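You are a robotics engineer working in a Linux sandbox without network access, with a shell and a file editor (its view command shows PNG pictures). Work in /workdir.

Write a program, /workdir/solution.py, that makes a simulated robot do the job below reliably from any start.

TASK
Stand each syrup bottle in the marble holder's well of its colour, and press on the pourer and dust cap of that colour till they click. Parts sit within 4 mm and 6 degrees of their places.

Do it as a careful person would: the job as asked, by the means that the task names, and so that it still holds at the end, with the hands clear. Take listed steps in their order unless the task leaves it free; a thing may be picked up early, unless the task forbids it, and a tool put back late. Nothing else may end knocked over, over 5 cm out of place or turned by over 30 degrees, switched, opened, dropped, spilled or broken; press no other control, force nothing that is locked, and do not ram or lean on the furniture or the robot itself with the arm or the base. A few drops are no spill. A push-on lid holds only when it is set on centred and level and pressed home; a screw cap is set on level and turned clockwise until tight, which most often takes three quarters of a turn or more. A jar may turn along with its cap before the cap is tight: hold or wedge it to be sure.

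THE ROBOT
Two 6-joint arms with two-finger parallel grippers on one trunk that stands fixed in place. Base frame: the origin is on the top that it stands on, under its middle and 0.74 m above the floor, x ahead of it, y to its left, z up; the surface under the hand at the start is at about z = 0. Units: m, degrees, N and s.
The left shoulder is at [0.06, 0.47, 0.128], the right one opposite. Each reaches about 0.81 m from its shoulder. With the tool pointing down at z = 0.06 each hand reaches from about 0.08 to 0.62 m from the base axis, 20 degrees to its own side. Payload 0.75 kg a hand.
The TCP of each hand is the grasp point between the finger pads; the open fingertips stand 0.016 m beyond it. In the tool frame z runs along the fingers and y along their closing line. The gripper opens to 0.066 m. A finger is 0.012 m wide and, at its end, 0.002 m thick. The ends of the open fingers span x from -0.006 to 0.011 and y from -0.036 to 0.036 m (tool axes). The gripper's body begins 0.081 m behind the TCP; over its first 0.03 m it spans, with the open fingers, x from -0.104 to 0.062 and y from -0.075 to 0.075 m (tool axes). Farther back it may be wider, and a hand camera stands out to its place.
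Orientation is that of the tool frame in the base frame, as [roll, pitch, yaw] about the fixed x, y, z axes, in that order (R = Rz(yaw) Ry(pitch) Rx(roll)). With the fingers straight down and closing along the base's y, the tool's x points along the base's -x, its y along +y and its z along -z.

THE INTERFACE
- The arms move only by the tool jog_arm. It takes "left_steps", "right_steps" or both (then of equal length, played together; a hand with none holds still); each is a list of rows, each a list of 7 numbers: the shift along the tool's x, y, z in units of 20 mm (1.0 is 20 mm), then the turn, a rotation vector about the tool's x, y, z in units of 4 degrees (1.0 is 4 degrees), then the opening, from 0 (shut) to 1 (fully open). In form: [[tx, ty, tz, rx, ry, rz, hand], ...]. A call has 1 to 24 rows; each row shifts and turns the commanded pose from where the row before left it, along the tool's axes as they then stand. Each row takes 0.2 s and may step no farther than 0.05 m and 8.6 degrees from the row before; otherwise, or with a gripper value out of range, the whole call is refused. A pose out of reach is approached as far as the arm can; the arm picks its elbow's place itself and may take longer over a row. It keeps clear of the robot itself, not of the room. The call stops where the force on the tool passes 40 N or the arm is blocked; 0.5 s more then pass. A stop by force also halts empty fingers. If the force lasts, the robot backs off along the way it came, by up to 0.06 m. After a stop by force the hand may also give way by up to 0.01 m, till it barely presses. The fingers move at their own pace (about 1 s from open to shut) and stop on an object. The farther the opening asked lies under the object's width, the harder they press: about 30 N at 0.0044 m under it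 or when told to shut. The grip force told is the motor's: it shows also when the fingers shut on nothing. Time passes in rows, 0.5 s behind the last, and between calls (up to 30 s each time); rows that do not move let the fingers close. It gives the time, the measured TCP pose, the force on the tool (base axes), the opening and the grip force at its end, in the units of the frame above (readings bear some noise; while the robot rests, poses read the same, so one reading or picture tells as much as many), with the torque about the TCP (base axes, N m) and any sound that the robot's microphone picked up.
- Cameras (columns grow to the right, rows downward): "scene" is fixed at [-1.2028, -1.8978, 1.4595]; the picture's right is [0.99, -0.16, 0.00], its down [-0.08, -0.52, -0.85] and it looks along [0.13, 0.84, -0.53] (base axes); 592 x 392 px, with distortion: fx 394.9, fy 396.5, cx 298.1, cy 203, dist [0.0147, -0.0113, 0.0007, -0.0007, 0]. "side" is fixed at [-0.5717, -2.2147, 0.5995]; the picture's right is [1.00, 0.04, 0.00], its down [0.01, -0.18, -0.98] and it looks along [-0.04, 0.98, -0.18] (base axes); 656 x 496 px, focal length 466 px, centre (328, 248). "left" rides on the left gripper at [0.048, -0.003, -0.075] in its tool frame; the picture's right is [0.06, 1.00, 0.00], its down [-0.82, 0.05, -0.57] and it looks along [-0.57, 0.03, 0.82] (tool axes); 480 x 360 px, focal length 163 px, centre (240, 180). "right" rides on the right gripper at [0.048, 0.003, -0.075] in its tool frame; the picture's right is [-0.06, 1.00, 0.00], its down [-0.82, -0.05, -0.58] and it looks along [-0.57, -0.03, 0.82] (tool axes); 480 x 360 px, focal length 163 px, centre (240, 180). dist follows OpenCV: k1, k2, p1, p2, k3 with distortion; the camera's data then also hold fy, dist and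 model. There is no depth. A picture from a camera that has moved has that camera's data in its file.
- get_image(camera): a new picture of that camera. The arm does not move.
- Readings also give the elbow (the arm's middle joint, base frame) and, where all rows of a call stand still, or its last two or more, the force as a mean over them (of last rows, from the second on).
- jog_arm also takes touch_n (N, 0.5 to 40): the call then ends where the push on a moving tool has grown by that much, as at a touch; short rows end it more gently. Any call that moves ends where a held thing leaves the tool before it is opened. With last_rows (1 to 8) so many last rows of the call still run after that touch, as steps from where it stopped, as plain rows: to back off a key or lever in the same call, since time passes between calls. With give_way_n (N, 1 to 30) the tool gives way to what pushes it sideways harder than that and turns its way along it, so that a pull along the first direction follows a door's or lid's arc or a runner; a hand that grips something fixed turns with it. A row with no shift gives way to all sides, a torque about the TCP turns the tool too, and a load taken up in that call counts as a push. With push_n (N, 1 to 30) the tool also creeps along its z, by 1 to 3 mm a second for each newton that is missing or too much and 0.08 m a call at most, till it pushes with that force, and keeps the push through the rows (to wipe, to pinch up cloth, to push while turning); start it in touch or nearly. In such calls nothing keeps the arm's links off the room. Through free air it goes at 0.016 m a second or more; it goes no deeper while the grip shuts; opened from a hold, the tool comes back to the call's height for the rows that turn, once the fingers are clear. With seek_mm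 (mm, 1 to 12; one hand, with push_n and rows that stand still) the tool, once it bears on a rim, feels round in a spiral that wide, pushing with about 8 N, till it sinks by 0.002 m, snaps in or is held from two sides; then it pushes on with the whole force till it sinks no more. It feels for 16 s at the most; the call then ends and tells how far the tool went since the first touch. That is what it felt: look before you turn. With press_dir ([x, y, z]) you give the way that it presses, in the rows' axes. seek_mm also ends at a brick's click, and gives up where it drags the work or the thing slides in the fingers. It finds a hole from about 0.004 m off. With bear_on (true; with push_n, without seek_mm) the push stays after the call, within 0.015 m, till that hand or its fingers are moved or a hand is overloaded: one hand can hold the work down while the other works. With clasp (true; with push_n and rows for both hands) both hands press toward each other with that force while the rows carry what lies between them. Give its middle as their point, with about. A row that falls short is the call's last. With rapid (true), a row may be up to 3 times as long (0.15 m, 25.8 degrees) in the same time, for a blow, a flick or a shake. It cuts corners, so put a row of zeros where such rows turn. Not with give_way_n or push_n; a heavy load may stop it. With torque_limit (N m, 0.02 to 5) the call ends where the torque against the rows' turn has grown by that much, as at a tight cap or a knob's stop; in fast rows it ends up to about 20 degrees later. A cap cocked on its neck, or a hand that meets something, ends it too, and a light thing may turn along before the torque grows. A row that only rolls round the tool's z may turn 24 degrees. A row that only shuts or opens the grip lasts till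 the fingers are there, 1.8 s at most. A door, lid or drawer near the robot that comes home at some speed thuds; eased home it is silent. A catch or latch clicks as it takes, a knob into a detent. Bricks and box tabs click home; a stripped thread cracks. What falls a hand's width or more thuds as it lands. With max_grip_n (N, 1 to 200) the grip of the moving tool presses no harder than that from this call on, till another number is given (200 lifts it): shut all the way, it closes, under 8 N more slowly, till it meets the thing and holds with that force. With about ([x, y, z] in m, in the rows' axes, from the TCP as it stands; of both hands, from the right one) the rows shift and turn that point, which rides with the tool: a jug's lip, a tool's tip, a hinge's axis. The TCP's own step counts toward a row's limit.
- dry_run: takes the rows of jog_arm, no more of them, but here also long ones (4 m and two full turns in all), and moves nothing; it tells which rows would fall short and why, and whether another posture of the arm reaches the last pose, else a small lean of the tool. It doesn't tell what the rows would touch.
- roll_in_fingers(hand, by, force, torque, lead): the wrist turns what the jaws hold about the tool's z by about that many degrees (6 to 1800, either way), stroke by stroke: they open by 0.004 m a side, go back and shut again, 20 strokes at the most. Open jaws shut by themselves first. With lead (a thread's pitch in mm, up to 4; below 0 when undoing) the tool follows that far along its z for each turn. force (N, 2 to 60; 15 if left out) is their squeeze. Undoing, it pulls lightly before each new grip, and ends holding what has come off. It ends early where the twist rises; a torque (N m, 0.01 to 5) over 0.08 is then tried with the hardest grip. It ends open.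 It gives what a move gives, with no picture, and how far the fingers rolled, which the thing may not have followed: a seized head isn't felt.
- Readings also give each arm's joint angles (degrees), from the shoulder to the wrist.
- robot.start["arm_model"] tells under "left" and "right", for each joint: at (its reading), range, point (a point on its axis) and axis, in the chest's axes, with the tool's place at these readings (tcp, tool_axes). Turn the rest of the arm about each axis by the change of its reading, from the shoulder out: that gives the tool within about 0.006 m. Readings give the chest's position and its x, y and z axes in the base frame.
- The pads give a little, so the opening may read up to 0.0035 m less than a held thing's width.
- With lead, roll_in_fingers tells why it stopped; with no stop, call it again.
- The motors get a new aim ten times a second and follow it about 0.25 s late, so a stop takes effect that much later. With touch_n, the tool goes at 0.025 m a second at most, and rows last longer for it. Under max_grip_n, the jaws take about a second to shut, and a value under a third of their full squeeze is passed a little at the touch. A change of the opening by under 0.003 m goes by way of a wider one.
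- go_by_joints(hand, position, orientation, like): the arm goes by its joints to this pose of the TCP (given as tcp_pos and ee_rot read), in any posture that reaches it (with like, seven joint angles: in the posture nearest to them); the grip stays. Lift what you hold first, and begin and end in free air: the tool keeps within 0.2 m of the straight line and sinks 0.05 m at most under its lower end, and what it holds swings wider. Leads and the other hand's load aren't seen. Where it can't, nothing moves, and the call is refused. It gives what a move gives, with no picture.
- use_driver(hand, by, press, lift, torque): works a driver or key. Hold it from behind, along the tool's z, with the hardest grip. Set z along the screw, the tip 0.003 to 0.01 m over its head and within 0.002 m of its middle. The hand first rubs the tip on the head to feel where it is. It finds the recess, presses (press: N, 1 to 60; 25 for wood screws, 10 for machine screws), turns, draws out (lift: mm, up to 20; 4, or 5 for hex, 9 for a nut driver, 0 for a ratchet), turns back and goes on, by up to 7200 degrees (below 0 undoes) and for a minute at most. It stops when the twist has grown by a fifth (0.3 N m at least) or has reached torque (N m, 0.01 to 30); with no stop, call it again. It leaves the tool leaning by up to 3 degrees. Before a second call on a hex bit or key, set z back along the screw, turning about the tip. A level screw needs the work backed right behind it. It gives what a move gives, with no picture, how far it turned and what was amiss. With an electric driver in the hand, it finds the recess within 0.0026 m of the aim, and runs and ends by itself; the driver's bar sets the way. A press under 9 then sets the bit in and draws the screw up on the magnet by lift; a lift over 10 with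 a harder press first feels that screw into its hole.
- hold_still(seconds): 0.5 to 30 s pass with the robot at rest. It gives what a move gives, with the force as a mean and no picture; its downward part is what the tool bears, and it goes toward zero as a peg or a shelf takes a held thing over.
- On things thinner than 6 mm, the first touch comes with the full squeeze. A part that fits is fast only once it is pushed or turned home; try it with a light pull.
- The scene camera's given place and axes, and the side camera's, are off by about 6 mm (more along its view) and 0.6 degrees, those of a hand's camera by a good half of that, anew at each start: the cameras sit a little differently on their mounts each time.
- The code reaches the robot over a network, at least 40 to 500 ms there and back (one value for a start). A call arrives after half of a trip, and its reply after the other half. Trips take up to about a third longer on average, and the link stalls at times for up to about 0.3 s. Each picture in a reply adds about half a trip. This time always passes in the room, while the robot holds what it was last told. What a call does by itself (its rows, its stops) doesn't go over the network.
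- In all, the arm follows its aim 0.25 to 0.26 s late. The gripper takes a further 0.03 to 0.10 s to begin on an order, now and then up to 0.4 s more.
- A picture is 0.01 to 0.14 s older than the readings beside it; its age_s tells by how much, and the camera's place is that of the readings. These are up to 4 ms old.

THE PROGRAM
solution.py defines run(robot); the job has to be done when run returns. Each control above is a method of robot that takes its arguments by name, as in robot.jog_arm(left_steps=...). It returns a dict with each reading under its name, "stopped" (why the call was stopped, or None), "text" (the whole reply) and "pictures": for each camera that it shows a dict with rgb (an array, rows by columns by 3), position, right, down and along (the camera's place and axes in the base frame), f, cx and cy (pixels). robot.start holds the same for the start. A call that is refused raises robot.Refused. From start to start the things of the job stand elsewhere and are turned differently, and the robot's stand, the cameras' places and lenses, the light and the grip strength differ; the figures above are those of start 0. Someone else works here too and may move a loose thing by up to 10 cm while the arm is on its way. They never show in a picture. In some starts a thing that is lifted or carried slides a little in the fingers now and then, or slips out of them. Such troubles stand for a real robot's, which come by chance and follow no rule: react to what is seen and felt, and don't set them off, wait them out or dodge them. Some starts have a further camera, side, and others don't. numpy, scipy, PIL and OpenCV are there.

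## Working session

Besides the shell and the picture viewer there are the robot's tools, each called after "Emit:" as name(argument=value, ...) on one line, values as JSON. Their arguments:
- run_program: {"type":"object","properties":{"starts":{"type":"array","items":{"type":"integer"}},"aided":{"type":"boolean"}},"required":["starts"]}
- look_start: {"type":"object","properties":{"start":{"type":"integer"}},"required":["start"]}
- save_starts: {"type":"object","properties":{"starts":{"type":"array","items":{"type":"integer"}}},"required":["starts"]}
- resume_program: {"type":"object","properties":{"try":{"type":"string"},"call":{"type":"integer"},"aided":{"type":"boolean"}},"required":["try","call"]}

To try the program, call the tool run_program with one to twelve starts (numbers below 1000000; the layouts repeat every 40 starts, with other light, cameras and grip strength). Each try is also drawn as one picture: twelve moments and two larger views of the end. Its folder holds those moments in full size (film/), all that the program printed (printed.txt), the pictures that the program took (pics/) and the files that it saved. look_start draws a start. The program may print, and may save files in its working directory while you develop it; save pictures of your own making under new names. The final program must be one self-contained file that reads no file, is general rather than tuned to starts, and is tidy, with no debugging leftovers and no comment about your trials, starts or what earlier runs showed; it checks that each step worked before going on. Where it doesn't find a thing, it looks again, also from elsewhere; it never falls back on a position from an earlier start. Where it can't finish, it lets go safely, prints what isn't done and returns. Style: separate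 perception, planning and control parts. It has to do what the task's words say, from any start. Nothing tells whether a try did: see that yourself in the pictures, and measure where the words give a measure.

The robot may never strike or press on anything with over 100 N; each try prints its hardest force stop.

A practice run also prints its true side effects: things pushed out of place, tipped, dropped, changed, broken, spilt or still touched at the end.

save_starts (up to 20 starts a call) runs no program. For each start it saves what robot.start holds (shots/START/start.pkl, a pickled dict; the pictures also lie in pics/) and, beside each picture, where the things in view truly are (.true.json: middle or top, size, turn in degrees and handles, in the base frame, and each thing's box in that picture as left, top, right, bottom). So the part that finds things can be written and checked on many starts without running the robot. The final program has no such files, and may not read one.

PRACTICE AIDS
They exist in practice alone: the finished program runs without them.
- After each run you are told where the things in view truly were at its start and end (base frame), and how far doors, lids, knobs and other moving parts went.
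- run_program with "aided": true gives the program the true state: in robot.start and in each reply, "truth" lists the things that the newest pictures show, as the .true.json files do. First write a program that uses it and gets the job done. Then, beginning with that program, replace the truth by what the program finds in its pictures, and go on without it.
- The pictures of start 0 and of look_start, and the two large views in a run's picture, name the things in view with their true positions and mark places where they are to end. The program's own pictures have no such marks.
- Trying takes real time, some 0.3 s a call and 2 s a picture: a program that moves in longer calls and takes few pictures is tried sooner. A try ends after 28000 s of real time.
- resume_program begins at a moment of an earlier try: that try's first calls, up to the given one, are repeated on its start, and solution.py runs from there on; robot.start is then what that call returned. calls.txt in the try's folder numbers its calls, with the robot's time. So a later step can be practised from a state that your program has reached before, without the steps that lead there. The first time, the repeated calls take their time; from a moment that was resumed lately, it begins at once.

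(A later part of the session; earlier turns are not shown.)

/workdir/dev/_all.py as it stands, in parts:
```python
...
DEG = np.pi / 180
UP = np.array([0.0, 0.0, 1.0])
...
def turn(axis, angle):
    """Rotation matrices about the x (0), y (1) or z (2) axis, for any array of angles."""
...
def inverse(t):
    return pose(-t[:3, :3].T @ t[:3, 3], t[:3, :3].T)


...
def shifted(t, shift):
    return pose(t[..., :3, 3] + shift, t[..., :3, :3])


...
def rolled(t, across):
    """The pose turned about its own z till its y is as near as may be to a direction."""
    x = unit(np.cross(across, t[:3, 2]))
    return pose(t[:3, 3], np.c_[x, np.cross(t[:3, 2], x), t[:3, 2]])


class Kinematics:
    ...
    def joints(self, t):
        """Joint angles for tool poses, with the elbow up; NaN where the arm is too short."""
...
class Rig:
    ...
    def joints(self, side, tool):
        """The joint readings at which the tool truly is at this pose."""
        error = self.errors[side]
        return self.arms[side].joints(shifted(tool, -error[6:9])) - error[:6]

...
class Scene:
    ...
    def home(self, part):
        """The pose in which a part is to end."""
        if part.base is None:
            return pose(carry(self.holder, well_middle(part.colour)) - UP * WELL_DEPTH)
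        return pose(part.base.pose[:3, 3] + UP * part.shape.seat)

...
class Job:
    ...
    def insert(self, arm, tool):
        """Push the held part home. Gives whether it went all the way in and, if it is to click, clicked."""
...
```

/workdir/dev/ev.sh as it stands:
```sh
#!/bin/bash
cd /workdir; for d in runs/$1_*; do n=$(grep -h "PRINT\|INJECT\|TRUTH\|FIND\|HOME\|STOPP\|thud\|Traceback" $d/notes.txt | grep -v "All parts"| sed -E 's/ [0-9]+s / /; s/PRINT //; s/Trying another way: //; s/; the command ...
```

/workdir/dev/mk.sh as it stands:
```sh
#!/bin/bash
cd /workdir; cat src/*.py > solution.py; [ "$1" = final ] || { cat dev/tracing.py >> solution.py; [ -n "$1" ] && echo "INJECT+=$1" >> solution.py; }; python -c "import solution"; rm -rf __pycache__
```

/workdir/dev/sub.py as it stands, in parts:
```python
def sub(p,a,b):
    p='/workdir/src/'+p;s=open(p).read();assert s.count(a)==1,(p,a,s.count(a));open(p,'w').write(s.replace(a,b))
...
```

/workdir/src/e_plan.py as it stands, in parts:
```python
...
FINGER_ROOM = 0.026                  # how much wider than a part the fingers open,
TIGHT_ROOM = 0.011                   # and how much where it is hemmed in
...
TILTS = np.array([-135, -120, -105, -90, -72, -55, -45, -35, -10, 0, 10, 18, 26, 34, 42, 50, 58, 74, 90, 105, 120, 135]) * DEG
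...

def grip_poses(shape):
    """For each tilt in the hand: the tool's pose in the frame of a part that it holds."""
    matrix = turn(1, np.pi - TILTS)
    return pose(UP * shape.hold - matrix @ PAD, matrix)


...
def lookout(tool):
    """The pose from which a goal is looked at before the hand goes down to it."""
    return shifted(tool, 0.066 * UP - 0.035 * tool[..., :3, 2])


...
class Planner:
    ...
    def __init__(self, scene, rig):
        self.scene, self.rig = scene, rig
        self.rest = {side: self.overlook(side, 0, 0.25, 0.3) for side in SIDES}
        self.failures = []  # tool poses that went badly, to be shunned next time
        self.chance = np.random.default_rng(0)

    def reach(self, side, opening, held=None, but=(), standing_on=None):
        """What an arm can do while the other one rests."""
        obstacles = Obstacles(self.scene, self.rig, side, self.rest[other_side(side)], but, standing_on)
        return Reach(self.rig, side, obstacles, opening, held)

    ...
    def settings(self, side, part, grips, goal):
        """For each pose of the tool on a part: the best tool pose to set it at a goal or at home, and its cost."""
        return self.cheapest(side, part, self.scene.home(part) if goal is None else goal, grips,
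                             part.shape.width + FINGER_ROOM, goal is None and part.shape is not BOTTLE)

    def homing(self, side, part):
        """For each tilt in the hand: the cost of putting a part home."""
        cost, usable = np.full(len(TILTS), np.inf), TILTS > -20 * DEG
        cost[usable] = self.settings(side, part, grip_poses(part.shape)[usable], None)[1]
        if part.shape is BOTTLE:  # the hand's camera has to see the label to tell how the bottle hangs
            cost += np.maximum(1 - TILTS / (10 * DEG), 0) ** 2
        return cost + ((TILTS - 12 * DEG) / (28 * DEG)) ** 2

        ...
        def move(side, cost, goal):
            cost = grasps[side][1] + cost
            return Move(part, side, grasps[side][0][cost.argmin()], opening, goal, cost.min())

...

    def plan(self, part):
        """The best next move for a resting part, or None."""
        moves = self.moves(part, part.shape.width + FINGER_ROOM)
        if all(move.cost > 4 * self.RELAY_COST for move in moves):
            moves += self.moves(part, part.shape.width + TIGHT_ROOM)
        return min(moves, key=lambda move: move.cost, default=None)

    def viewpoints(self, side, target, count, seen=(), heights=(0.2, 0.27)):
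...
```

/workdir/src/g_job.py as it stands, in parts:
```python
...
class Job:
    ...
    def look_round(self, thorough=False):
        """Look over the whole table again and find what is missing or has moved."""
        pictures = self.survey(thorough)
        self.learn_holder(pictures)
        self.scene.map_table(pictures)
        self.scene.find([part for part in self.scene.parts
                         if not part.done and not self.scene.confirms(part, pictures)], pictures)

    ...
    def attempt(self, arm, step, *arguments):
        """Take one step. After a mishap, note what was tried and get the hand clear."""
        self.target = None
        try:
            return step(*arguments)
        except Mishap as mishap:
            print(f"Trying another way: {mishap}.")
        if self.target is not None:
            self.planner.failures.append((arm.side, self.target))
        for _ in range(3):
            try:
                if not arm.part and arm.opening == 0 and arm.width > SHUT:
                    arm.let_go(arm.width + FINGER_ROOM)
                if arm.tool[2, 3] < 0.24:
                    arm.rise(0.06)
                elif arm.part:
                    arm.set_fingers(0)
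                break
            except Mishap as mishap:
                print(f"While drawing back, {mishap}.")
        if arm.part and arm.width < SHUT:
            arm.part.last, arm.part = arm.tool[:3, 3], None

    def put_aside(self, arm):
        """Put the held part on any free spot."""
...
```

```bash
cd /workdir && cat dev/sub.py && python - <<'E'
import sys;sys.path.insert(0,'dev')
from sub import *
sub('src/e_plan.py','''def grip_poses(shape):
    """For each tilt in the hand: the tool's pose in the frame of a part that it holds."""
    matrix = turn(1, np.pi - TILTS)''','''def grip_poses(shape, tilts=TILTS):
    """For each tilt in the hand: the tool's pose in the frame of a part that it holds."""
    matrix = turn(1, np.pi - tilts)''')
sub('src/e_plan.py','''        """For each tilt in the hand: the cost of putting a part home."""
        cost, usable = np.full(len(TILTS), np.inf), TILTS > -20 * DEG
        cost[usable] = self.settings(side, part, grip_poses(part.shape)[usable], None)[1]
''','''        """For each tilt in the hand: the cost of putting a part home, though it may hang a little otherwise."""
        cost, usable = np.full(len(TILTS), np.inf), (TILTS > -20 * DEG) & (TILTS < 60 * DEG)
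        best, worst = np.sort([self.settings(side, part, grip_poses(part.shape, TILTS[usable] + play), None)[1]
                               for play in (-3 * DEG, 3 * DEG)], axis=0)
        cost[usable] = np.minimum(worst, best + 2 * self.RELAY_COST) + self.RELAY_COST * self.setbacks.count((side, part))
''')
sub('src/e_plan.py','''        self.failures = []  # tool poses that went badly, to be shunned next time
''','''        self.failures = []  # tool poses that went badly, to be shunned next time
        self.setbacks = []  # which arm held which part without getting it home
''')
sub('src/e_plan.py','''    def plan(self, part):
        """The best next move for a resting part, or None."""
        moves = self.moves(part, part.shape.width + FINGER_ROOM)
        if all(move.cost > 4 * self.RELAY_COST for move in moves):
            moves += self.moves(part, part.shape.width + TIGHT_ROOM)
        return min(moves, key=lambda move: move.cost, default=None)
''','''    def setting(self, side, part, grip, goal):
        """The tool pose in which a part held at `grip` is best set at a goal or at home, or None."""
        tools, costs = self.settings(side, part, inverse(rolled(grip, [0, 1, 0]))[None], goal)
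        return tools[0] if np.isfinite(costs[0]) else None

    def has_way(self, move):
        """Whether the part, once lifted, can be carried to where the move sets it."""
        part, grip = move.part, inverse(move.grasp) @ move.part.pose
        tool = self.setting(move.side, part, grip, move.goal)
        if tool is None:
            return False
        start, goal = self.rig.joints(move.side, np.array([shifted(move.grasp, LIFT * UP), lookout(tool)]))
        return self.reach(move.side, part.shape.width, (part.shape, grip), but=[part]).way(start, goal) is not None

    def plan(self, part):
        """The best next move for a resting part, or None."""
        for room in (FINGER_ROOM, TIGHT_ROOM):
            ...
''')
E
sed -n '/def moves/,/def setting/p' src/e_plan.py | head -5
```

```text
def sub(p,a,b):
    p='/workdir/src/'+p;s=open(p).read();assert s.count(a)==1,(p,a,s.count(a));open(p,'w').write(s.replace(a,b))
def between(p,a,b,new):
    p='/workdir/src/'+p;s=open(p).read();assert s.count(a)==1,(p,a,s.count(a));i=s.index(a);j=s.index(b,i) if b else len(s);open(p,'w').write(s[:i]+new+s[j:])
    def moves(self, part, opening):
        """The ways to move a resting part on: straight home, or to a place on the table that is better."""
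        shape = part.shape
        grasps = {side: self.grasps(side, part, part.pose, opening) for side in SIDES}
        homing = {side: self.homing(side, part) for side in SIDES}Traceback (most recent call last):
  File "<stdin>", line 3, in <module>
  File "/workdir/dev/sub.py", line 2, in sub
    p='/workdir/src/'+p;s=open(p).read();assert s.count(a)==1,(p,a,s.count(a));open(p,'w').write(s.replace(a,b))
                          ~~~~^^^
FileNotFoundError: [Errno 2] No such file or directory: '/workdir/src/src/e_plan.py'
```

```bash
cd /workdir && python - <<'E'
import sys;sys.path.insert(0,'dev')
from sub import *
sub('e_plan.py','''def grip_poses(shape):
    """For each tilt in the hand: the tool's pose in the frame of a part that it holds."""
    matrix = turn(1, np.pi - TILTS)''','''def grip_poses(shape, tilts=TILTS):
    """For each tilt in the hand: the tool's pose in the frame of a part that it holds."""
    matrix = turn(1, np.pi - tilts)''')
sub('e_plan.py','''        """For each tilt in the hand: the cost of putting a part home."""
        cost, usable = np.full(len(TILTS), np.inf), TILTS > -20 * DEG
        cost[usable] = self.settings(side, part, grip_poses(part.shape)[usable], None)[1]
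''','''        """For each tilt in the hand: the cost of putting a part home, though it may hang a little otherwise."""
        cost, usable = np.full(len(TILTS), np.inf), (TILTS > -20 * DEG) & (TILTS < 60 * DEG)
        best, worst = np.sort([self.settings(side, part, grip_poses(part.shape, TILTS[usable] + play), None)[1]
                               for play in (-3 * DEG, 3 * DEG)], axis=0)
        cost[usable] = np.minimum(worst, best + 2 * self.RELAY_COST)
        cost += self.RELAY_COST * self.setbacks.count((side, part))
''')
sub('e_plan.py','''        self.failures = []  # tool poses that went badly, to be shunned next time
''','''        self.failures = []  # tool poses that went badly, to be shunned next time
        self.setbacks = []  # which arm held which part without getting it home
''')
sub('g_job.py','''        if arm.part:
            self.put_aside(arm)
            self.look_round()
''','''        if arm.part:
            self.planner.setbacks += [(arm.side, part)] * (move.goal is None)
            self.put_aside(arm)
            self.look_round()
''')
E
cat dev/core.py | head -20; dev/mk.sh; cd dev; OMP_NUM_THREADS=1 timeout 550 python pl.py "[(s,40) for s in range(0,20)]" > /tmp/pl_a.txt & cd /workdir/dev; OMP_NUM_THREADS=1 timeout 550 python pl.py "[(s,40) for s in range(20,40)]" > /tmp/pl_b.txt; wait; cat /tmp/pl_a.txt /tmp/pl_b.txt
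```

```text
import glob,sys
def source(pats='abcdefgh'):
    return ''.join(open(f).read() for f in sorted(glob.glob('/workdir/src/*.py')) if f.split('/')[-1][0] in pats)
open('/workdir/dev/_all.py','w').write(source())
from _all import *
import pickle
from util import load,pics,sheet,img
def start_of(s): return pickle.load(open(f'/workdir/shots/{s}/start.pkl','rb'))
def bgr(p,g=1): return np.clip((p.rgb[...,::-1]/255.)**(1/g)*255,0,255).astype(np.uint8).copy()
PAL=np.array([[0,0,0],[0,0,255],[0,255,255],[0,200,0],[200,0,160],[70,100,140],[230,230,230],[60,60,60]],np.uint8)
0 40 20s L10:1 L10:1 L18:1 L26:3D | R0:1 L18:1 R26:3 R10:8> L0:1 | R10:1 R18:1 R34:4 R0:8> L0:1 |
1 40 16s L10:0 L10:1 L18:1 L34:3 | R10:1 L0:1 R18:2 L0:2 | R10:1 R18:2 R34:4 R0:8> L0:1 |
2 40 13s L10:0 L10:1 L10:1 L10:1 | R10:1 R34:8 | R26:2 R42:6 R0:8> L10:1 |
3 40 19s L10:0 L10:0 L10:1 L26:2 | R10:1 L10:1 L34:3 R0:8> L0:1 | R10:1 R26:2 R34:5 R0:8> L0:1 |
4 40 10s L10:0 L10:0 L10:0 L10:0 | L10:0 L0:0 L0:1 L10:1 | L10:1 L34:6 |
5 40 11s L10:0 L10:1 L10:1 L26:2 | R10:1 L0:1 R26:2 R18:2 | R10:1 R18:1 R34:4 R42:6 |
6 40 11s L10:0 L10:0 L10:1 L10:1 | L0:1 L10:3 R0:8> L10:1 | |
7 40 25s L10:0 L10:1 L10:1 L26:2 | L10:1 L10:1 R26:3 R_0:15>_ R_50:7 | R10:1 R18:2 R34:4 R0:8> L0:1 |
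8 40 23s L10:0 L10:0 L10:1 L10:1 | L10:1 L18:2 R26:2 R34:4 | L18:2 R34:4 R42:6 R0:8> L10:1 |
9 40 24s L10:1 R10:1 R18:1 L42:5! | R10:1 R18:2 L26:3 | R0:0 R0:0 R10:1 R18:1 |
10 40 27s L10:0 L10:0 L10:1 L10:2 | L0:1 L10:1 L18:2 R34:8 | L18:1 R26:2 L26:2 R0:8> L0:1 |
11 40 13s L10:0 L10:1 L10:1 L10:1 | R18:1 R26:2 R26:3 R34:5 | R26:2 R34:4 R42:6 |
12 40 49s L10:0 L10:0 L10:0 L10:1 | L10:1 R26:3 R0:8> L0:1 R0:8> L0:1 | R18:1 L18:2 L42:6 R0:8> L0:1 |
13 40 24s L10:0 L10:1 L10:1 L26:2 | R18:1 R26:6 R_15:15>_ R_50:6 | R0:1 R10:1 R18:2 R34:4 |
14 40 8s L10:0 L10:1 L10:1 L10:2 | L10:1 R18:2 | L10:1 L18:2 |
15 40 10s L10:1 L10:1 L18:1 L18:1 | R0:1 R0:1 R26:3 | R10:1 R0:1 R18:1 R26:3 |
16 40 13s L10:1 L10:1 L18:1 L26:2 | R10:1 R10:1 R18:2 R26:2 | R10:1 R18:1 R26:2 R34:4 |
17 40 19s L10:0 L10:1 L10:1 L18:1 | R0:1 R10:1 R26:3 R10:8> L10:0 | R0:1 R18:1 R26:3 R42:6 |
18 40 15s L10:1 L18:1 L34:3 L34:3 | R0:1 L0:1 R10:1 L10:1 | R10:1 R18:1 R26:3 R42:6 |
19 40 7s L10:0 L10:1 L18:1 L10:2 | R10:1 R18:1 R18:2 | |
20 40 31s L10:0 L10:1 L10:1 L26:2 | R18:1 R26:2 R18:2 R_15:17>_ R_50:7 | R18:1 R26:3 R34:4 R42:6 |
21 40 13s L10:0 L10:0 L10:1 R10:1 | R10:1 R10:1 R18:2 R34:7 | R10:1 R10:1 R26:2 R42:6 |
22 40 28s L10:0 L10:1 L10:1 L10:1 | L10:1 R26:2 R34:8 R0:10> L10:1 | R26:2 L26:3 L34:4 R0:8> L0:1 |
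23 40 22s L10:0 L10:1 L10:1 L18:1 | R10:1 L10:1 R50:7 R34:8 | R10:1 R26:2 R34:4 R0:8> L0:1 |
24 40 11s R10:1 R18:1 R18:1 L34:3 | R10:0 R10:0 R0:1 R10:1 | R0:0 R0:0 R0:0 R10:1 |
25 40 10s L10:0 L10:1 L18:1 L26:2 | R10:1 R0:1 R18:3 R34:8 | R42:6 |
26 40 13s L10:0 L10:1 L10:1 L18:1 | R18:1 R18:1 R18:2 R18:2 | R18:1 R18:1 R18:1 R18:2 |
27 40 10s L10:0 L18:1 L10:1 L26:2 | R10:1 L10:1 R18:1 R26:4 | R10:2 R18:2 R34:4 |
28 40 37s L10:0 L10:0 L10:0 L10:1 | L10:1 R42:7 R42:7 L_45:14> L10:0 | |
29 40 26s L10:1 L10:1 L18:1 L34:3 | R10:1 R0:2 R34:6 R_50:10 | R10:1 R10:1 R26:3 R42:6 |
30 40 22s L10:0 L10:0 L10:1 R26:2 | R0:1 L10:1 R18:1 L26:3 | R10:1 R18:1 R34:4 R0:8> L0:1 |
31 40 38s L18:1 L10:1 L18:2 L26:2 | R10:1 R10:1 R10:1 R_0:24>_ R_50:7 | R10:1 R10:1 R10:1 R18:1 |
32 40 12s L10:0 L10:0 L10:0 L10:1 | L10:1 R18:1 L26:2 R42:6 | R18:2 R26:2 R34:4 R42:6 |
33 40 21s L10:0 L10:1 L10:1 L26:2 | L10:1 R10:1 L18:2 R0:8> L0:1 | R18:1 R42:6 R0:8> L0:1 |
34 40 25s L10:0 L10:0 L10:1 L18:1 | L0:1 L0:1 R18:1 R26:3 | R18:1 R34:4 R42:6 R0:8> L0:1 |
35 40 13s L10:0 L10:1 L10:1 L10:1 | R10:1 R18:2 R26:3 L42:6 | R10:1 R18:1 R42:6 |
36 40 19s L10:0 L10:1 L10:1 L18:2 | R10:1 R18:1 R10:2 R26:3 | R10:1 R10:1 R26:2 R34:4 |
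37 40 13s R10:1 R34:3 L34:3 L34:3 | R10:0 R10:1 R0:1 R0:1 | R0:0 R0:0 R0:1 R10:1 |
38 40 16s L18:1 L18:1 L26:2 L34:3 | R10:0 R10:1 R18:1 R10:1 | R0:0 R0:0 R10:1 R18:2 |
39 40 20s L10:0 L10:1 L18:1 L26:2 | R10:1 L18:1 R18:1 | R10:1 R26:2 R34:4 R0:8> L0:1 |
```

Emit:
run_program(starts=[73,49,40,42,44,46,51,52,54,59], aided=true)

```text
start 73: the program ran to its end; ended at 1840 s after 1012 calls; force stops 0; side effects: none; picture: runs/019_start73/film.png
truly, at the start (base frame, m): marble bottle holder middle [0.317, 0.082, 0.021], turned -87.0 degrees; blood orange syrup bottle middle [0.34, 0.34, 0.063], turned 131.0 degrees; lemon syrup bottle middle [0.157, 0.085, 0.063], turned 169.0 degrees; mint syrup bottle middle [0.16, 0.217, 0.063], turned -126.0 degrees; blackcurrant syrup bottle middle [0.188, 0.414, 0.063], turned -105.0 degrees; red pourer middle [0.199, 0.006, 0.031], turned 125.0 degrees; red dust cap middle [0.346, -0.163, 0.04], turned 78.0 degrees; yellow pourer middle [0.454, -0.26, 0.031], turned -171.0 degrees; yellow dust cap middle [0.335, -0.32, 0.04], turned -32.0 degrees; green pourer middle [0.441, -0.001, 0.031], turned 107.0 degrees; green dust cap middle [0.284, -0.238, 0.04], turned -170.0 degrees; purple pourer middle [0.139, -0.035, 0.031], turned 140.0 degrees; purple dust cap middle [0.308, -0.197, 0.04], turned -23.0 degrees; pourer stand middle [0.299, -0.266, 0.013], turned -88.0 degrees; syrup leaflet middle [0.605, 0.067, 0.133], turned -83.0 degrees
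truly, at the end (base frame, m): marble bottle holder middle [0.317, 0.082, 0.021], turned -87.0 degrees; blood orange syrup bottle middle [0.322, 0.196, 0.077], turned 103.0 degrees; lemon syrup bottle middle [0.328, 0.119, 0.077], turned -168.0 degrees; mint syrup bottle middle [0.174, 0.102, 0.022], turned 133.0 degrees; blackcurrant syrup bottle middle [0.334, -0.03, 0.077], turned -57.0 degrees; red pourer middle [0.322, 0.196, 0.154], turned 138.0 degrees; red dust cap middle [0.322, 0.196, 0.177], turned 120.0 degrees; yellow pourer middle [0.328, 0.119, 0.154], turned 175.0 degrees; yellow dust cap middle [0.328, 0.119, 0.177], turned -87.0 degrees; green pourer middle [0.441, -0.001, 0.031], turned 107.0 degrees; green dust cap middle [0.284, -0.238, 0.04], turned -170.0 degrees; purple pourer middle [0.334, -0.03, 0.154], turned 116.0 degrees; purple dust cap middle [0.334, -0.03, 0.177], turned 5.0 degrees; pourer stand middle [0.299, -0.266, 0.013], turned -88.0 degrees
75 remarks; Not done: green bottle, green pourer, green dust cap. calls 1012 t 1840 cpu 204

start 49: the program ran to its end; ended at 1145 s after 565 calls; force stops 0; side effects: none; picture: runs/019_start49/film.png
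truly, at the start (base frame, m): marble bottle holder middle [0.159, -0.073, 0.021], turned -86.0 degrees; blood orange syrup bottle middle [0.353, -0.168, 0.063], turned 72.0 degrees; lemon syrup bottle middle [0.194, 0.299, 0.063], turned -25.0 degrees; mint syrup bottle middle [0.299, 0.036, 0.063], turned -81.0 degrees; blackcurrant syrup bottle middle [0.296, 0.182, 0.063], turned 89.0 degrees; red pourer middle [0.263, -0.078, 0.031], turned 164.0 degrees; red dust cap middle [0.345, -0.452, 0.04], turned 161.0 degrees; yellow pourer middle [0.345, -0.554, 0.031], turned -55.0 degrees; yellow dust cap middle [0.31, -0.259, 0.04], turned 53.0 degrees; green pourer middle [0.347, 0.119, 0.031], turned -65.0 degrees; green dust cap middle [0.299, -0.306, 0.04], turned 125.0 degrees; purple pourer middle [0.215, -0.366, 0.031], turned 89.0 degrees; purple dust cap middle [0.33, -0.35, 0.04], turned -178.0 degrees; pourer stand middle [0.344, -0.363, 0.013], turned -91.0 degrees; syrup leaflet middle [0.587, -0.139, 0.133], turned -86.0 degrees
truly, at the end (base frame, m): marble bottle holder middle [0.159, -0.073, 0.021], turned -86.0 degrees; blood orange syrup bottle middle [0.142, 0.053, 0.105], turned 98.0 degrees; lemon syrup bottle middle [0.169, -0.034, 0.077], turned -47.0 degrees; mint syrup bottle middle [0.172, -0.111, 0.077], turned -118.0 degrees; blackcurrant syrup bottle middle [0.177, -0.187, 0.077], turned 62.0 degrees; red pourer middle [0.142, 0.053, 0.182], turned 81.0 degrees; red dust cap middle [0.142, 0.053, 0.205], turned -129.0 degrees; yellow pourer middle [0.169, -0.034, 0.154], turned 29.0 degrees; purple pourer middle [0.177, -0.187, 0.154], turned 127.0 degrees; pourer stand middle [0.344, -0.363, 0.013], turned -91.0 degrees
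4 remarks; All parts are in their places. calls 565 t 1145 cpu 64

start 40: the program ran to its end; ended at 972 s after 518 calls; force stops 0; side effects: none; picture: runs/019_start40/film.png
truly, at the start (base frame, m): marble bottle holder middle [0.299, 0.029, 0.021], turned -91.0 degrees; blood orange syrup bottle middle [0.426, 0.234, 0.063], turned -146.0 degrees; lemon syrup bottle middle [0.413, 0.145, 0.063], turned 68.0 degrees; mint syrup bottle middle [0.426, 0.404, 0.063], turned 124.0 degrees; blackcurrant syrup bottle middle [0.248, 0.28, 0.063], turned 36.0 degrees; red pourer middle [0.183, -0.377, 0.031], turned 19.0 degrees; red dust cap middle [0.288, -0.294, 0.04], turned 90.0 degrees; yellow pourer middle [0.285, -0.465, 0.031], turned 133.0 degrees; yellow dust cap middle [0.343, -0.327, 0.04], turned 35.0 degrees; green pourer middle [0.148, 0.029, 0.031], turned -144.0 degrees; green dust cap middle [0.332, -0.243, 0.04], turned -87.0 degrees; purple pourer middle [0.202, 0.036, 0.031], turned 22.0 degrees; purple dust cap middle [0.323, -0.187, 0.04], turned 11.0 degrees; pourer stand middle [0.318, -0.265, 0.013], turned -90.0 degrees; syrup leaflet middle [0.592, 0.041, 0.133], turned -89.0 degrees
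truly, at the end (base frame, m): marble bottle holder middle [0.299, 0.029, 0.021], turned -91.0 degrees; blood orange syrup bottle middle [0.312, 0.144, 0.077], turned -156.0 degrees; lemon syrup bottle middle [0.31, 0.069, 0.077], turned 54.0 degrees; mint syrup bottle middle [0.31, -0.007, 0.077], turned 77.0 degrees; blackcurrant syrup bottle middle [0.308, -0.085, 0.077], turned 50.0 degrees; red pourer middle [0.312, 0.144, 0.154], turned 106.0 degrees; red dust cap middle [0.312, 0.144, 0.177], turned -160.0 degrees; yellow pourer middle [0.31, 0.069, 0.154], turned 117.0 degrees; yellow dust cap middle [0.31, 0.069, 0.177], turned 90.0 degrees; green pourer middle [0.31, -0.007, 0.154], turned -136.0 degrees; green dust cap middle [0.31, -0.007, 0.177], turned -45.0 degrees; purple pourer middle [0.308, -0.085, 0.154], turned -73.0 degrees; purple dust cap middle [0.308, -0.085, 0.177], turned 11.0 degrees; pourer stand middle [0.318, -0.265, 0.013], turned -90.0 degrees
0 remarks; All parts are in their places. calls 518 t 972 cpu 63

start 42: the program ran to its end; ended at 886 s after 490 calls; force stops 0; side effects: none; picture: runs/019_start42/film.png
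truly, at the start (base frame, m): marble bottle holder middle [0.199, 0.108, 0.021], turned -110.0 degrees; blood orange syrup bottle middle [0.42, 0.403, 0.063], turned 163.0 degrees; lemon syrup bottle middle [0.402, 0.131, 0.063], turned -97.0 degrees; mint syrup bottle middle [0.178, 0.396, 0.063], turned -163.0 degrees; blackcurrant syrup bottle middle [0.357, 0.262, 0.063], turned -46.0 degrees; red dust cap middle [0.277, -0.206, 0.04], turned -73.0 degrees; yellow pourer middle [0.401, -0.313, 0.031], turned -10.0 degrees; yellow dust cap middle [0.311, -0.321, 0.04], turned 93.0 degrees; purple pourer middle [0.446, -0.375, 0.031], turned -93.0 degrees; syrup leaflet middle [0.555, 0.112, 0.133], turned -91.0 degrees; pourer stand middle [0.268, -0.215, 0.013], turned -90.0 degrees
truly, at the end (base frame, m): marble bottle holder middle [0.199, 0.108, 0.021], turned -110.0 degrees; blood orange syrup bottle middle [0.248, 0.211, 0.077], turned 127.0 degrees; lemon syrup bottle middle [0.222, 0.139, 0.077], turned -108.0 degrees; mint syrup bottle middle [0.196, 0.068, 0.077], turned -104.0 degrees; blackcurrant syrup bottle middle [0.17, -0.001, 0.077], turned -82.0 degrees; red pourer middle [0.248, 0.211, 0.154], turned 31.0 degrees; red dust cap middle [0.248, 0.211, 0.177], turned -1.0 degrees; yellow pourer middle [0.222, 0.139, 0.154], turned 73.0 degrees; yellow dust cap middle [0.222, 0.139, 0.177], turned -177.0 degrees; green pourer middle [0.196, 0.068, 0.154], turned -52.0 degrees; green dust cap middle [0.196, 0.068, 0.177], turned 113.0 degrees; purple pourer middle [0.17, -0.001, 0.154], turned -45.0 degrees; purple dust cap middle [0.17, -0.001, 0.177], turned 114.0 degrees; pourer stand middle [0.268, -0.215, 0.013], turned -90.0 degrees
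1 remarks; All parts are in their places. calls 490 t 886 cpu 73

start 44: the program ran to its end; ended at 982 s after 540 calls; force stops 0; side effects: none; picture: runs/019_start44/film.png
truly, at the start (base frame, m): marble bottle holder middle [0.147, 0.257, 0.021], turned 176.0 degrees; blood orange syrup bottle middle [0.363, 0.491, 0.063], turned 100.0 degrees; lemon syrup bottle middle [0.285, 0.451, 0.063], turned 130.0 degrees; mint syrup bottle middle [0.371, 0.335, 0.063], turned 12.0 degrees; blackcurrant syrup bottle middle [0.371, 0.198, 0.063], turned -1.0 degrees; red pourer middle [0.29, 0.072, 0.031], turned -31.0 degrees; yellow pourer middle [0.226, 0.1, 0.031], turned -44.0 degrees; yellow dust cap middle [0.262, -0.073, 0.04], turned -121.0 degrees; green pourer middle [0.36, 0.009, 0.031], turned -164.0 degrees; green dust cap middle [0.239, -0.176, 0.04], turned 4.0 degrees; pourer stand middle [0.25, -0.181, 0.013], turned -118.0 degrees; syrup leaflet middle [0.583, 0.053, 0.133], turned -83.0 degrees
truly, at the end (base frame, m): marble bottle holder middle [0.147, 0.257, 0.021], turned 176.0 degrees; blood orange syrup bottle middle [0.259, 0.238, 0.077], turned 39.0 degrees; lemon syrup bottle middle [0.184, 0.244, 0.077], turned 71.0 degrees; mint syrup bottle middle [0.107, 0.249, 0.077], turned -36.0 degrees; blackcurrant syrup bottle middle [0.033, 0.255, 0.077], turned -48.0 degrees; red pourer middle [0.259, 0.238, 0.154], turned -16.0 degrees; red dust cap middle [0.259, 0.238, 0.177], turned 19.0 degrees; yellow pourer middle [0.184, 0.244, 0.154], turned -32.0 degrees; yellow dust cap middle [0.184, 0.244, 0.177], turned -98.0 degrees; green pourer middle [0.107, 0.249, 0.154], turned 159.0 degrees; green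 dust cap middle [0.107, 0.249, 0.177], turned 93.0 degrees; purple pourer middle [0.033, 0.255, 0.154], turned 135.0 degrees; purple dust cap middle [0.033, 0.255, 0.177], turned -28.0 degrees; pourer stand middle [0.25, -0.181, 0.013], turned -118.0 degrees
1 remarks; All parts are in their places. calls 540 t 982 cpu 84

start 46: the program ran to its end; ended at 1071 s after 506 calls; force stops 0; side effects: none; picture: runs/019_start46/film.png
truly, at the start (base frame, m): marble bottle holder middle [0.198, 0.1, 0.021], turned -90.0 degrees; blood orange syrup bottle middle [0.304, 0.206, 0.063], turned 64.0 degrees; lemon syrup bottle middle [0.192, 0.534, 0.063], turned -1.0 degrees; mint syrup bottle middle [0.222, 0.324, 0.063], turned 125.0 degrees; blackcurrant syrup bottle middle [0.254, 0.455, 0.063], turned -82.0 degrees; red pourer middle [0.326, -0.282, 0.031], turned -12.0 degrees; yellow pourer middle [0.318, 0.083, 0.031], turned 24.0 degrees; syrup leaflet middle [0.493, 0.084, 0.133], turned -84.0 degrees; pourer stand middle [0.162, -0.255, 0.013], turned -90.0 degrees
truly, at the end (base frame, m): marble bottle holder middle [0.198, 0.1, 0.021], turned -90.0 degrees; blood orange syrup bottle middle [0.208, 0.216, 0.077], turned 49.0 degrees; lemon syrup bottle middle [0.208, 0.138, 0.077], turned 155.0 degrees; mint syrup bottle middle [0.208, 0.062, 0.077], turned 101.0 degrees; blackcurrant syrup bottle middle [0.21, -0.015, 0.077], turned -106.0 degrees; red pourer middle [0.208, 0.216, 0.154], turned 72.0 degrees; red dust cap middle [0.208, 0.216, 0.177], turned -120.0 degrees; yellow pourer middle [0.208, 0.138, 0.154], turned -1.0 degrees; yellow dust cap middle [0.208, 0.138, 0.177], turned 154.0 degrees; green pourer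 middle [0.208, 0.062, 0.154], turned 39.0 degrees; green dust cap middle [0.208, 0.062, 0.177], turned 115.0 degrees; purple pourer middle [0.21, -0.015, 0.154], turned -149.0 degrees; purple dust cap middle [0.21, -0.015, 0.177], turned -28.0 degrees; pourer stand middle [0.162, -0.255, 0.013], turned -90.0 degrees
0 remarks; All parts are in their places. calls 506 t 1071 cpu 61

start 51: the program ran to its end; ended at 820 s after 436 calls; force stops 0; side effects: none; picture: runs/019_start51/film.png
truly, at the start (base frame, m): marble bottle holder middle [0.266, 0.085, 0.021], turned -178.0 degrees; blood orange syrup bottle middle [0.362, 0.331, 0.063], turned 71.0 degrees; lemon syrup bottle middle [0.391, 0.239, 0.063], turned 33.0 degrees; mint syrup bottle middle [0.468, 0.431, 0.063], turned -146.0 degrees; blackcurrant syrup bottle middle [0.132, 0.215, 0.063], turned 8.0 degrees; red pourer middle [0.384, -0.272, 0.031], turned 108.0 degrees; yellow pourer middle [0.421, -0.206, 0.031], turned -33.0 degrees; yellow dust cap middle [0.195, -0.224, 0.04], turned -99.0 degrees; green pourer middle [0.354, -0.193, 0.031], turned 0.0 degrees; green dust cap middle [0.234, -0.216, 0.04], turned 170.0 degrees; purple pourer middle [0.379, -0.092, 0.031], turned 76.0 degrees; pourer stand middle [0.227, -0.266, 0.013], turned -110.0 degrees; syrup leaflet middle [0.599, 0.101, 0.133], turned -99.0 degrees
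truly, at the end (base frame, m): marble bottle holder middle [0.266, 0.085, 0.021], turned -178.0 degrees; blood orange syrup bottle middle [0.38, 0.077, 0.077], turned 38.0 degrees; lemon syrup bottle middle [0.305, 0.075, 0.077], turned 12.0 degrees; mint syrup bottle middle [0.228, 0.072, 0.077], turned 153.0 degrees; blackcurrant syrup bottle middle [0.153, 0.072, 0.077], turned -4.0 degrees; red pourer middle [0.38, 0.077, 0.154], turned 107.0 degrees; red dust cap middle [0.38, 0.077, 0.177], turned -5.0 degrees; green pourer middle [0.228, 0.072, 0.154], turned 83.0 degrees; green dust cap middle [0.228, 0.072, 0.177], turned -130.0 degrees; purple pourer middle [0.153, 0.072, 0.154], turned 113.0 degrees; purple dust cap middle [0.153, 0.072, 0.177], turned -74.0 degrees; pourer stand middle [0.227, -0.266, 0.013], turned -110.0 degrees
0 remarks; All parts are in their places. calls 436 t 820 cpu 52

start 52: the program ran to its end; ended at 1146 s after 558 calls; force stops 0; side effects: none; picture: runs/019_start52/film.png
truly, at the start (base frame, m): marble bottle holder middle [0.214, 0.12, 0.021], turned 93.0 degrees; blood orange syrup bottle middle [0.389, 0.139, 0.063], turned 78.0 degrees; lemon syrup bottle middle [0.06, 0.258, 0.063], turned -3.0 degrees; mint syrup bottle middle [0.367, 0.462, 0.063], turned -166.0 degrees; blackcurrant syrup bottle middle [0.342, 0.386, 0.063], turned -75.0 degrees; red pourer middle [0.323, 0.008, 0.031], turned 126.0 degrees; red dust cap middle [0.254, -0.218, 0.04], turned -155.0 degrees; yellow pourer middle [0.387, -0.365, 0.031], turned 134.0 degrees; yellow dust cap middle [0.233, -0.111, 0.04], turned 85.0 degrees; green pourer middle [0.512, -0.172, 0.031], turned -23.0 degrees; green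 dust cap middle [0.256, -0.182, 0.04], turned 129.0 degrees; purple pourer middle [0.446, -0.158, 0.031], turned -23.0 degrees; pourer stand middle [0.255, -0.2, 0.013], turned -95.0 degrees; syrup leaflet middle [0.586, 0.175, 0.133], turned -85.0 degrees
truly, at the end (base frame, m): marble bottle holder middle [0.214, 0.12, 0.021], turned 93.0 degrees; blood orange syrup bottle middle [0.209, 0.007, 0.077], turned 40.0 degrees; lemon syrup bottle middle [0.203, 0.081, 0.077], turned 11.0 degrees; mint syrup bottle middle [0.202, 0.159, 0.077], turned 135.0 degrees; blackcurrant syrup bottle middle [0.198, 0.235, 0.077], turned -131.0 degrees; red pourer middle [0.209, 0.007, 0.154], turned 85.0 degrees; red dust cap middle [0.209, 0.007, 0.177], turned -144.0 degrees; yellow pourer middle [0.203, 0.081, 0.154], turned 145.0 degrees; yellow dust cap middle [0.203, 0.081, 0.177], turned 146.0 degrees; green pourer middle [0.202, 0.159, 0.154], turned 39.0 degrees; green dust cap middle [0.202, 0.159, 0.177], turned 101.0 degrees; purple pourer middle [0.198, 0.235, 0.154], turned 43.0 degrees; purple dust cap middle [0.198, 0.235, 0.177], turned 62.0 degrees; pourer stand middle [0.255, -0.2, 0.013], turned -95.0 degrees
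0 remarks; All parts are in their places. calls 558 t 1146 cpu 80

start 54: the program ran to its end; ended at 852 s after 444 calls; force stops 0; side effects: none; picture: runs/019_start54/film.png
truly, at the start (base frame, m): marble bottle holder middle [0.225, 0.065, 0.021], turned 7.0 degrees; blood orange syrup bottle middle [0.193, 0.451, 0.063], turned -23.0 degrees; lemon syrup bottle middle [0.19, 0.233, 0.063], turned 52.0 degrees; mint syrup bottle middle [0.213, 0.568, 0.063], turned -103.0 degrees; blackcurrant syrup bottle middle [0.307, 0.351, 0.063], turned 177.0 degrees; yellow pourer middle [0.406, -0.13, 0.031], turned 37.0 degrees; yellow dust cap middle [0.181, -0.069, 0.04], turned 175.0 degrees; green pourer middle [0.384, 0.258, 0.031], turned -49.0 degrees; green dust cap middle [0.209, -0.122, 0.04], turned -95.0 degrees; syrup leaflet middle [0.539, 0.165, 0.133], turned -89.0 degrees; pourer stand middle [0.227, -0.141, 0.013], turned -93.0 degrees
truly, at the end (base frame, m): marble bottle holder middle [0.225, 0.065, 0.021], turned 7.0 degrees; blood orange syrup bottle middle [0.112, 0.063, 0.077], turned 12.0 degrees; lemon syrup bottle middle [0.188, 0.071, 0.077], turned 40.0 degrees; mint syrup bottle middle [0.263, 0.081, 0.077], turned -132.0 degrees; blackcurrant syrup bottle middle [0.336, 0.089, 0.077], turned 141.0 degrees; red pourer middle [0.112, 0.063, 0.154], turned -62.0 degrees; red dust cap middle [0.112, 0.063, 0.177], turned -136.0 degrees; yellow pourer middle [0.188, 0.071, 0.154], turned 73.0 degrees; yellow dust cap middle [0.188, 0.071, 0.177], turned -173.0 degrees; green pourer middle [0.263, 0.081, 0.154], turned -72.0 degrees; green dust cap middle [0.263, 0.081, 0.177], turned -82.0 degrees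; purple pourer middle [0.336, 0.089, 0.154], turned -77.0 degrees; purple dust cap middle [0.336, 0.089, 0.177], turned 5.0 degrees; syrup leaflet middle [0.539, 0.165, 0.133], turned -89.0 degrees; pourer stand middle [0.227, -0.141, 0.013], turned -93.0 degrees
0 remarks; All parts are in their places. calls 444 t 852 cpu 65

start 59: the program ran to its end; ended at 1072 s after 567 calls; force stops 0; side effects: none; picture: runs/019_start59/film.png
truly, at the start (base frame, m): marble bottle holder middle [0.237, 0.054, 0.021], turned 143.0 degrees; blood orange syrup bottle middle [0.304, 0.311, 0.063], turned 15.0 degrees; lemon syrup bottle middle [0.191, 0.413, 0.063], turned -26.0 degrees; mint syrup bottle middle [0.302, 0.492, 0.063], turned 88.0 degrees; blackcurrant syrup bottle middle [0.168, 0.32, 0.063], turned 115.0 degrees; red pourer middle [0.293, -0.441, 0.031], turned 98.0 degrees; yellow pourer middle [0.462, -0.168, 0.031], turned -84.0 degrees; green pourer middle [0.389, -0.369, 0.031], turned -49.0 degrees; syrup leaflet middle [0.533, 0.169, 0.133], turned -84.0 degrees; pourer stand middle [0.218, -0.236, 0.013], turned -80.0 degrees
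truly, at the end (base frame, m): marble bottle holder middle [0.237, 0.054, 0.021], turned 143.0 degrees; blood orange syrup bottle middle [0.322, -0.024, 0.077], turned -10.0 degrees; lemon syrup bottle middle [0.261, 0.022, 0.077], turned -170.0 degrees; mint syrup bottle middle [0.201, 0.067, 0.077], turned 15.0 degrees; blackcurrant syrup bottle middle [0.139, 0.114, 0.077], turned 42.0 degrees; red pourer middle [0.322, -0.024, 0.154], turned 158.0 degrees; yellow pourer middle [0.261, 0.022, 0.154], turned -60.0 degrees; yellow dust cap middle [0.261, 0.022, 0.177], turned 28.0 degrees; pourer stand middle [0.218, -0.236, 0.013], turned -80.0 degrees; syrup leaflet middle [0.533, 0.169, 0.133], turned -84.0 degrees
10 remarks; Not done: purple pourer, purple dust cap. calls 567 t 1072 cpu 66
```

```bash
cd /workdir && dev/ev.sh 019 120 | awk '/^#/{n=0} n++<22'; echo; grep -n -A42 "== take red bottle" runs/019_start49/notes.txt | cut -c1-170 | head -70
```

```text
# runs/019_start42
373 TRUTH moved yellow dust cap [0.311, -0.321, 0.04] [0.254, -0.3, 0.04] 0
374 the yellow dust cap is not as it was last seen.
385 FIND 3 yd:e(-7,1,0)
# runs/019_start44
460 the purple dust cap is not as it was last seen.
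471 FIND 3 pd:e(-0,1,6)
# runs/019_start46
496 HOME? purple dust cap 3 False
# runs/019_start49
139 the green bottle has left the fingers.
140 STOPPED stopped in row 1 (right hand): the held thing left the tool
140 While drawing back, the right arm stopped in row 1 (right hand): the held thing left the tool.
150 FIND 3 gb:e(2,-2,-1)
437 HOME? yellow dust cap 1 False
479 TRUTH moved red pourer [0.162, 0.045, 0.155] [0.153, 0.048, 0.156] 5
479 TRUTH moved red dust cap [0.162, 0.045, 0.177] [0.151, 0.049, 0.178] 5
480 TRUTH moved blood orange syrup bottle [0.158, 0.044, 0.078] [0.142, 0.053, 0.105] 0
480 TRUTH moved red pourer [0.153, 0.048, 0.156] [0.142, 0.053, 0.182] 0
480 TRUTH moved red dust cap [0.151, 0.049, 0.178] [0.142, 0.053, 0.205] 0
481 HOME? red dust cap 1 False
490 HOME? red dust cap 3 False
520 HOME? red dust cap 17 False
520 FIND 17 rd:NONE
520 The red dust cap went home but cannot be made out there.
527 HOME? red dust cap 3 False
535 HOME? red dust cap 3 False
564 HOME? red dust cap 17 False
564 FIND 17 rd:NONE
564 The red dust cap went home but cannot be made out there.
# runs/019_start52
550 HOME? purple dust cap 3 False
# runs/019_start59
295 the right arm cannot reach that far.
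303 the right arm cannot reach that far.
311 the right arm cannot reach that far.
318 the right arm cannot reach that far.
325 the right arm cannot reach that far.
333 the right arm cannot reach that far.
340 the right arm cannot reach that far.
346 the right arm cannot reach that far.
353 the right arm cannot reach that far.
359 the right arm cannot reach that far.
485 FIND 14
522 FIND 14
530 HOME? purple bottle 3 False
566 FIND 14
567 Not done: purple pourer, purple dust cap.
# runs/019_start73
141 STOPPED stopped in row 1 (left hand): the held thing left the tool
141 the left arm stopped in row 1 (left hand): the held thing left the tool.
152 FIND 3 gb:e(2,1,-3)L
204 the left arm has no clear way.
205 STOPPED stopped in row 7 (left hand): the held thing left the tool
205 While drawing back, the left arm stopped in row 7 (left hand): the held thing left the tool.
214 FIND 3 gb:e(2,0,-1)L
227 the left arm has no clear way.
228 the left arm has no clear way.
229 the green bottle cannot be set there as it is held.
230 the left arm has no clear way.
231 the left arm has no clear way.
232 the left arm has no clear way.
233 the left arm has no clear way.
234 the green bottle cannot be set there as it is held.
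235 the left arm has no clear way.
236 the left arm has no clear way.
237 the left arm has no clear way.
238 the left arm has no clear way.
239 the green bottle cannot be set there as it is held.
240 the left arm has no clear way.

23:92 217s == take red bottle right at (349,-173,123) slope 10 cost 1 
24-96 227s  recognise red bottle e(-0,-2,-2) lean 0
25-98 234s  settled in 2 (0.4,-0.1,-0.1)
26-99 234s  recognise red bottle e(-1,-3,-1) lean 0
27-99 234s  measure red bottle 2 q0.88/184 d(0.3,0.3,-0.5) e(-1,-2,-1)
28-102 240s  lowered in 3 (-0.4,0.3,0.2) 
29-104 242s  gripped hold(3.1,0.0,7.9) ax(-10.0,0.2) -> hold(2.3,-0.0,8.0) ax(-10.0,0.0) w 24.5 e(-1,-2,-1)
30-106 244s  held hold(2.3,-0.0,7.9) ax(-9.8,0.0) q0.83/103 w 24.5 e(-1,-3,-1) lean 1 T0
31-109 253s carried final (160,40,137) slope 10 q (79,26,70,1,72,8)
32-110 253s  held hold(2.4,-0.0,7.8) ax(-9.7,-0.0) q0.81/103 w 24.5 e(2,-1,2) lean 0 T1
33-110 253s  holder 1 q1.00/75 d(-0.2,-0.2,0.6) (0.1,0.1,0.1)
34-114 266s  settled in 4 (0.2,-0.0,2.3)
35-115 266s  held hold(2.4,-0.1,7.8) ax(-9.7,0.3) q0.85/103 w 24.5 e(1,-1,1) lean 0 T0
36-115 266s  holder 2 q1.00/139 d(-0.4,-0.1,0.5) (0.0,0.3,0.1)
37-116 270s  settled in 1 (-0.6,-0.1,1.1)
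38-117 270s  held hold(2.4,-0.1,7.8) ax(-9.7,0.2) q0.80/103 w 24.5 e(1,-1,2) lean 0 T0
39-117 270s  holder 2 q1.00/140 d(-0.3,-0.1,0.5) (0.1,0.2,0.1)
40-117 270s  over TRUE(-0,-0,40) tilt 0
41-122 279s  lowered in 5 (-1.1,0.2,1.6) TRUE(-1,1,0) tilt 0
42-123 281s  bear 4 (-1.2,0.2,1.2) TRUE(-1,-0,0) tilt 0
43-127 286s  released TRUE(-1,-1,0) tilt 0
44-127 286s == take green bottle right at (297,32,122) slope 18 cost 1 
45-130 290s  recognise green bottle e(1,-2,0) lean 0
46-133 300s  settled in 3 (-0.3,-0.0,-1.3)
47-134 300s  recognise green bottle e(0,-3,0) lean 0
48-134 300s  measure green bottle 2 q0.64/210 d(0.6,0.6,-0.9) e(1,-2,-1)
49-136 305s  lowered in 2 (-1.4,0.5,0.6) 
50-138 306s  gripped hold(2.9,0.0,8.1) ax(-17.9,0.2) -> hold(1.7,-0.1,8.2) ax(-18.1,0.3) w 23.8 e(0,-2,-0)
51-139 309s PRINT Trying another way: the green bottle has left the fingers.
52-140 310s STOPPED stopped in row 1 (right hand): the held thing left the tool; the commanded pose is now the measured one
53-140 310s PRINT While drawing back, the right arm stopped in row 1 (right hand): the held thing left the tool; the commanded pose is now the measured one.
54-150 337s FIND 3 gb:e(2,-2,-1)
55-150 337s == take green bottle right at (293,34,124) slope 18 cost 2 
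56-154 350s  recognise green bottle e(2,-3,-0) lean 0
57-156 356s  settled in 2 (0.3,0.5,1.9)
58-157 356s  recognise green bottle e(1,-2,-1) lean 0
59-157 356s  measure green bottle 2 q0.90/201 d(0.1,0.1,-0.0) e(2,-2,-1)
60-160 363s  lowered in 3 (-0.8,1.4,1.8) 
61-162 364s  gripped hold(4.9,0.0,8.6) ax(-18.3,0.1) -> hold(3.5,-0.1,8.8) ax(-18.2,0.7) w 24.5 e(1,-3,-1)
62-164 367s  held hold(3.6,-0.0,8.6) ax(-18.1,0.7) q0.88/110 w 24.5 e(1,-2,-1) lean 0 T1
63-167 375s carried final (168,-112,138) slope 18 q (72,-6,116,3,50,1)
64-168 375s  held hold(3.7,-0.0,8.6) ax(-18.1,0.6) q0.77/110 w 24.5 e(1,-1,1) lean 1 T1
65-168 375s  holder 1 q0.99/148 d(-0.2,-0.2,0.3) (0.1,0.3,0.0)
```

```bash
cd /workdir && grep -A48 "== take red dust" runs/019_start49/notes.txt | cut -c1-170 | head -50; echo; grep -A14 "== take purple pourer" runs/019_start59/notes.txt | cut -c1-170 | head -24
```

```text
445 901s == take red dust cap right at (338,-456,51) slope 18 cost 1 
448 908s  recognise red dust cap e(-4,-1,-4) lean 0
451 917s  settled in 3 (0.5,0.3,-0.3)
452 917s  recognise red dust cap e(-4,-1,-2) lean 0
452 917s  measure red dust cap 2 q0.86/142 d(-1.2,-0.1,1.6) e(-5,-1,-0)
453 921s  settled in 1 (0.2,0.3,-1.0)
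454 921s  recognise red dust cap e(-4,-0,-0) lean 0
454 921s  measure red dust cap 2 q0.77/142 d(-1.1,-0.2,1.4) e(-6,-1,1)
457 927s  lowered in 3 (0.1,2.9,-0.0) 
459 928s  gripped hold(3.0,0.0,8.5) ax(-18.1,0.3) -> hold(3.3,-0.2,8.5) ax(-17.7,0.6) w 13.9 e(-8,-1,1)
461 931s  held hold(3.3,-0.2,8.5) ax(-17.7,0.6) q0.97/37 w 13.9 e(-7,-1,2) lean 1 T1
463 940s carried final (160,40,188) slope 18 q (79,19,72,1,69,9)
464 940s  held hold(3.3,-0.2,8.5) ax(-17.7,0.6) q1.00/37 w 13.9 e(2,-4,3) lean 2 T1
464 940s  measure red pourer 1 q0.87/105 d(-0.1,-1.4,-0.0) e(2,-1,-0)
469 955s  settled in 5 (0.5,0.1,2.2)
470 955s  held hold(3.3,-0.2,8.5) ax(-17.7,0.6) q0.89/37 w 13.9 e(1,-4,4) lean 0 T1
470 955s  measure red pourer 2 q0.77/199 d(-0.5,-1.3,0.5) e(1,-1,0)
471 958s  settled in 1 (0.4,0.5,0.4)
472 958s  held hold(3.3,-0.2,8.5) ax(-17.7,0.6) q0.89/37 w 13.9 e(1,-4,4) lean 0 T1
472 958s  measure red pourer 2 q0.82/199 d(-0.3,-1.2,0.2) e(2,-1,0)
472 958s  over TRUE(0,2,30) tilt 1
477 968s heard snap
477 968s  lowered in 5 (-0.6,3.1,4.6) TRUE(0,1,0) tilt 0
479 971s TRUTH moved red pourer [0.162, 0.045, 0.155] [0.153, 0.048, 0.156] 5
479 971s TRUTH moved red dust cap [0.162, 0.045, 0.177] [0.151, 0.049, 0.178] 5
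480 973s TRUTH moved blood orange syrup bottle [0.158, 0.044, 0.078] [0.142, 0.053, 0.105] 0
480 973s TRUTH moved red pourer [0.153, 0.048, 0.156] [0.142, 0.053, 0.182] 0
480 973s TRUTH moved red dust cap [0.151, 0.049, 0.178] [0.142, 0.053, 0.205] 0
481 973s  released TRUE(0,0,0) tilt 0
481 973s HOME? red dust cap 1 False
490 995s HOME? red dust cap 3 False
520 1046s holder from 4 of 17 (-4.0,-2.5,0.0)
520 1046s HOME? red dust cap 17 False
520 1046s FIND 17 rd:NONE
520 1046s PRINT The red dust cap went home but cannot be made out there.
527 1066s HOME? red dust cap 3 False
535 1090s HOME? red dust cap 3 False
564 1141s holder from 6 of 17 (-4.2,-2.6,0.0)
564 1141s HOME? red dust cap 17 False
564 1141s FIND 17 rd:NONE
564 1141s PRINT The red dust cap went home but cannot be made out there.
565 1145s PRINT All parts are in their places.

288 536s == take purple pourer right at (183,-408,33) slope 26 cost 4 
294 548s  recognise purple pourer e(1,-1,-2) lean 0
295 550s PRINT Trying another way: the right arm cannot reach that far.
297 553s == take purple pourer right at (182,-410,31) slope 26 cost 7 
302 568s  recognise purple pourer e(-0,2,-3) lean 0
303 569s PRINT Trying another way: the right arm cannot reach that far.
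305 572s == take purple pourer right at (181,-406,30) slope 26 cost 7 
310 587s  recognise purple pourer e(0,-1,-2) lean 0
311 588s PRINT Trying another way: the right arm cannot reach that far.
313 592s == take purple pourer right at (184,-406,30) slope 10 cost 9 
317 602s  recognise purple pourer e(2,1,-1) lean 0
318 603s PRINT Trying another way: the right arm cannot reach that far.
320 606s == take purple pourer right at (183,-409,32) slope 26 cost 9 
324 614s  recognise purple pourer e(0,1,-2) lean 0
325 616s PRINT Trying another way: the right arm cannot reach that far.
327 619s == take purple pourer right at (181,-407,31) slope 26 cost 10 
332 635s  recognise purple pourer e(1,-1,-1) lean 0
333 636s PRINT Trying another way: the right arm cannot reach that far.
335 640s == take purple pourer right at (186,-410,30) slope 10 cost 10 
339 648s  recognise purple pourer e(2,1,-1) lean 0
340 650s PRINT Trying another way: the right arm cannot reach that far.
342 653s == take purple pourer right at (182,-407,32) slope 26 cost 11 
345 660s  recognise purple pourer e(2,-1,-1) lean 0
346 661s PRINT Trying another way: the right arm cannot reach that far.
```

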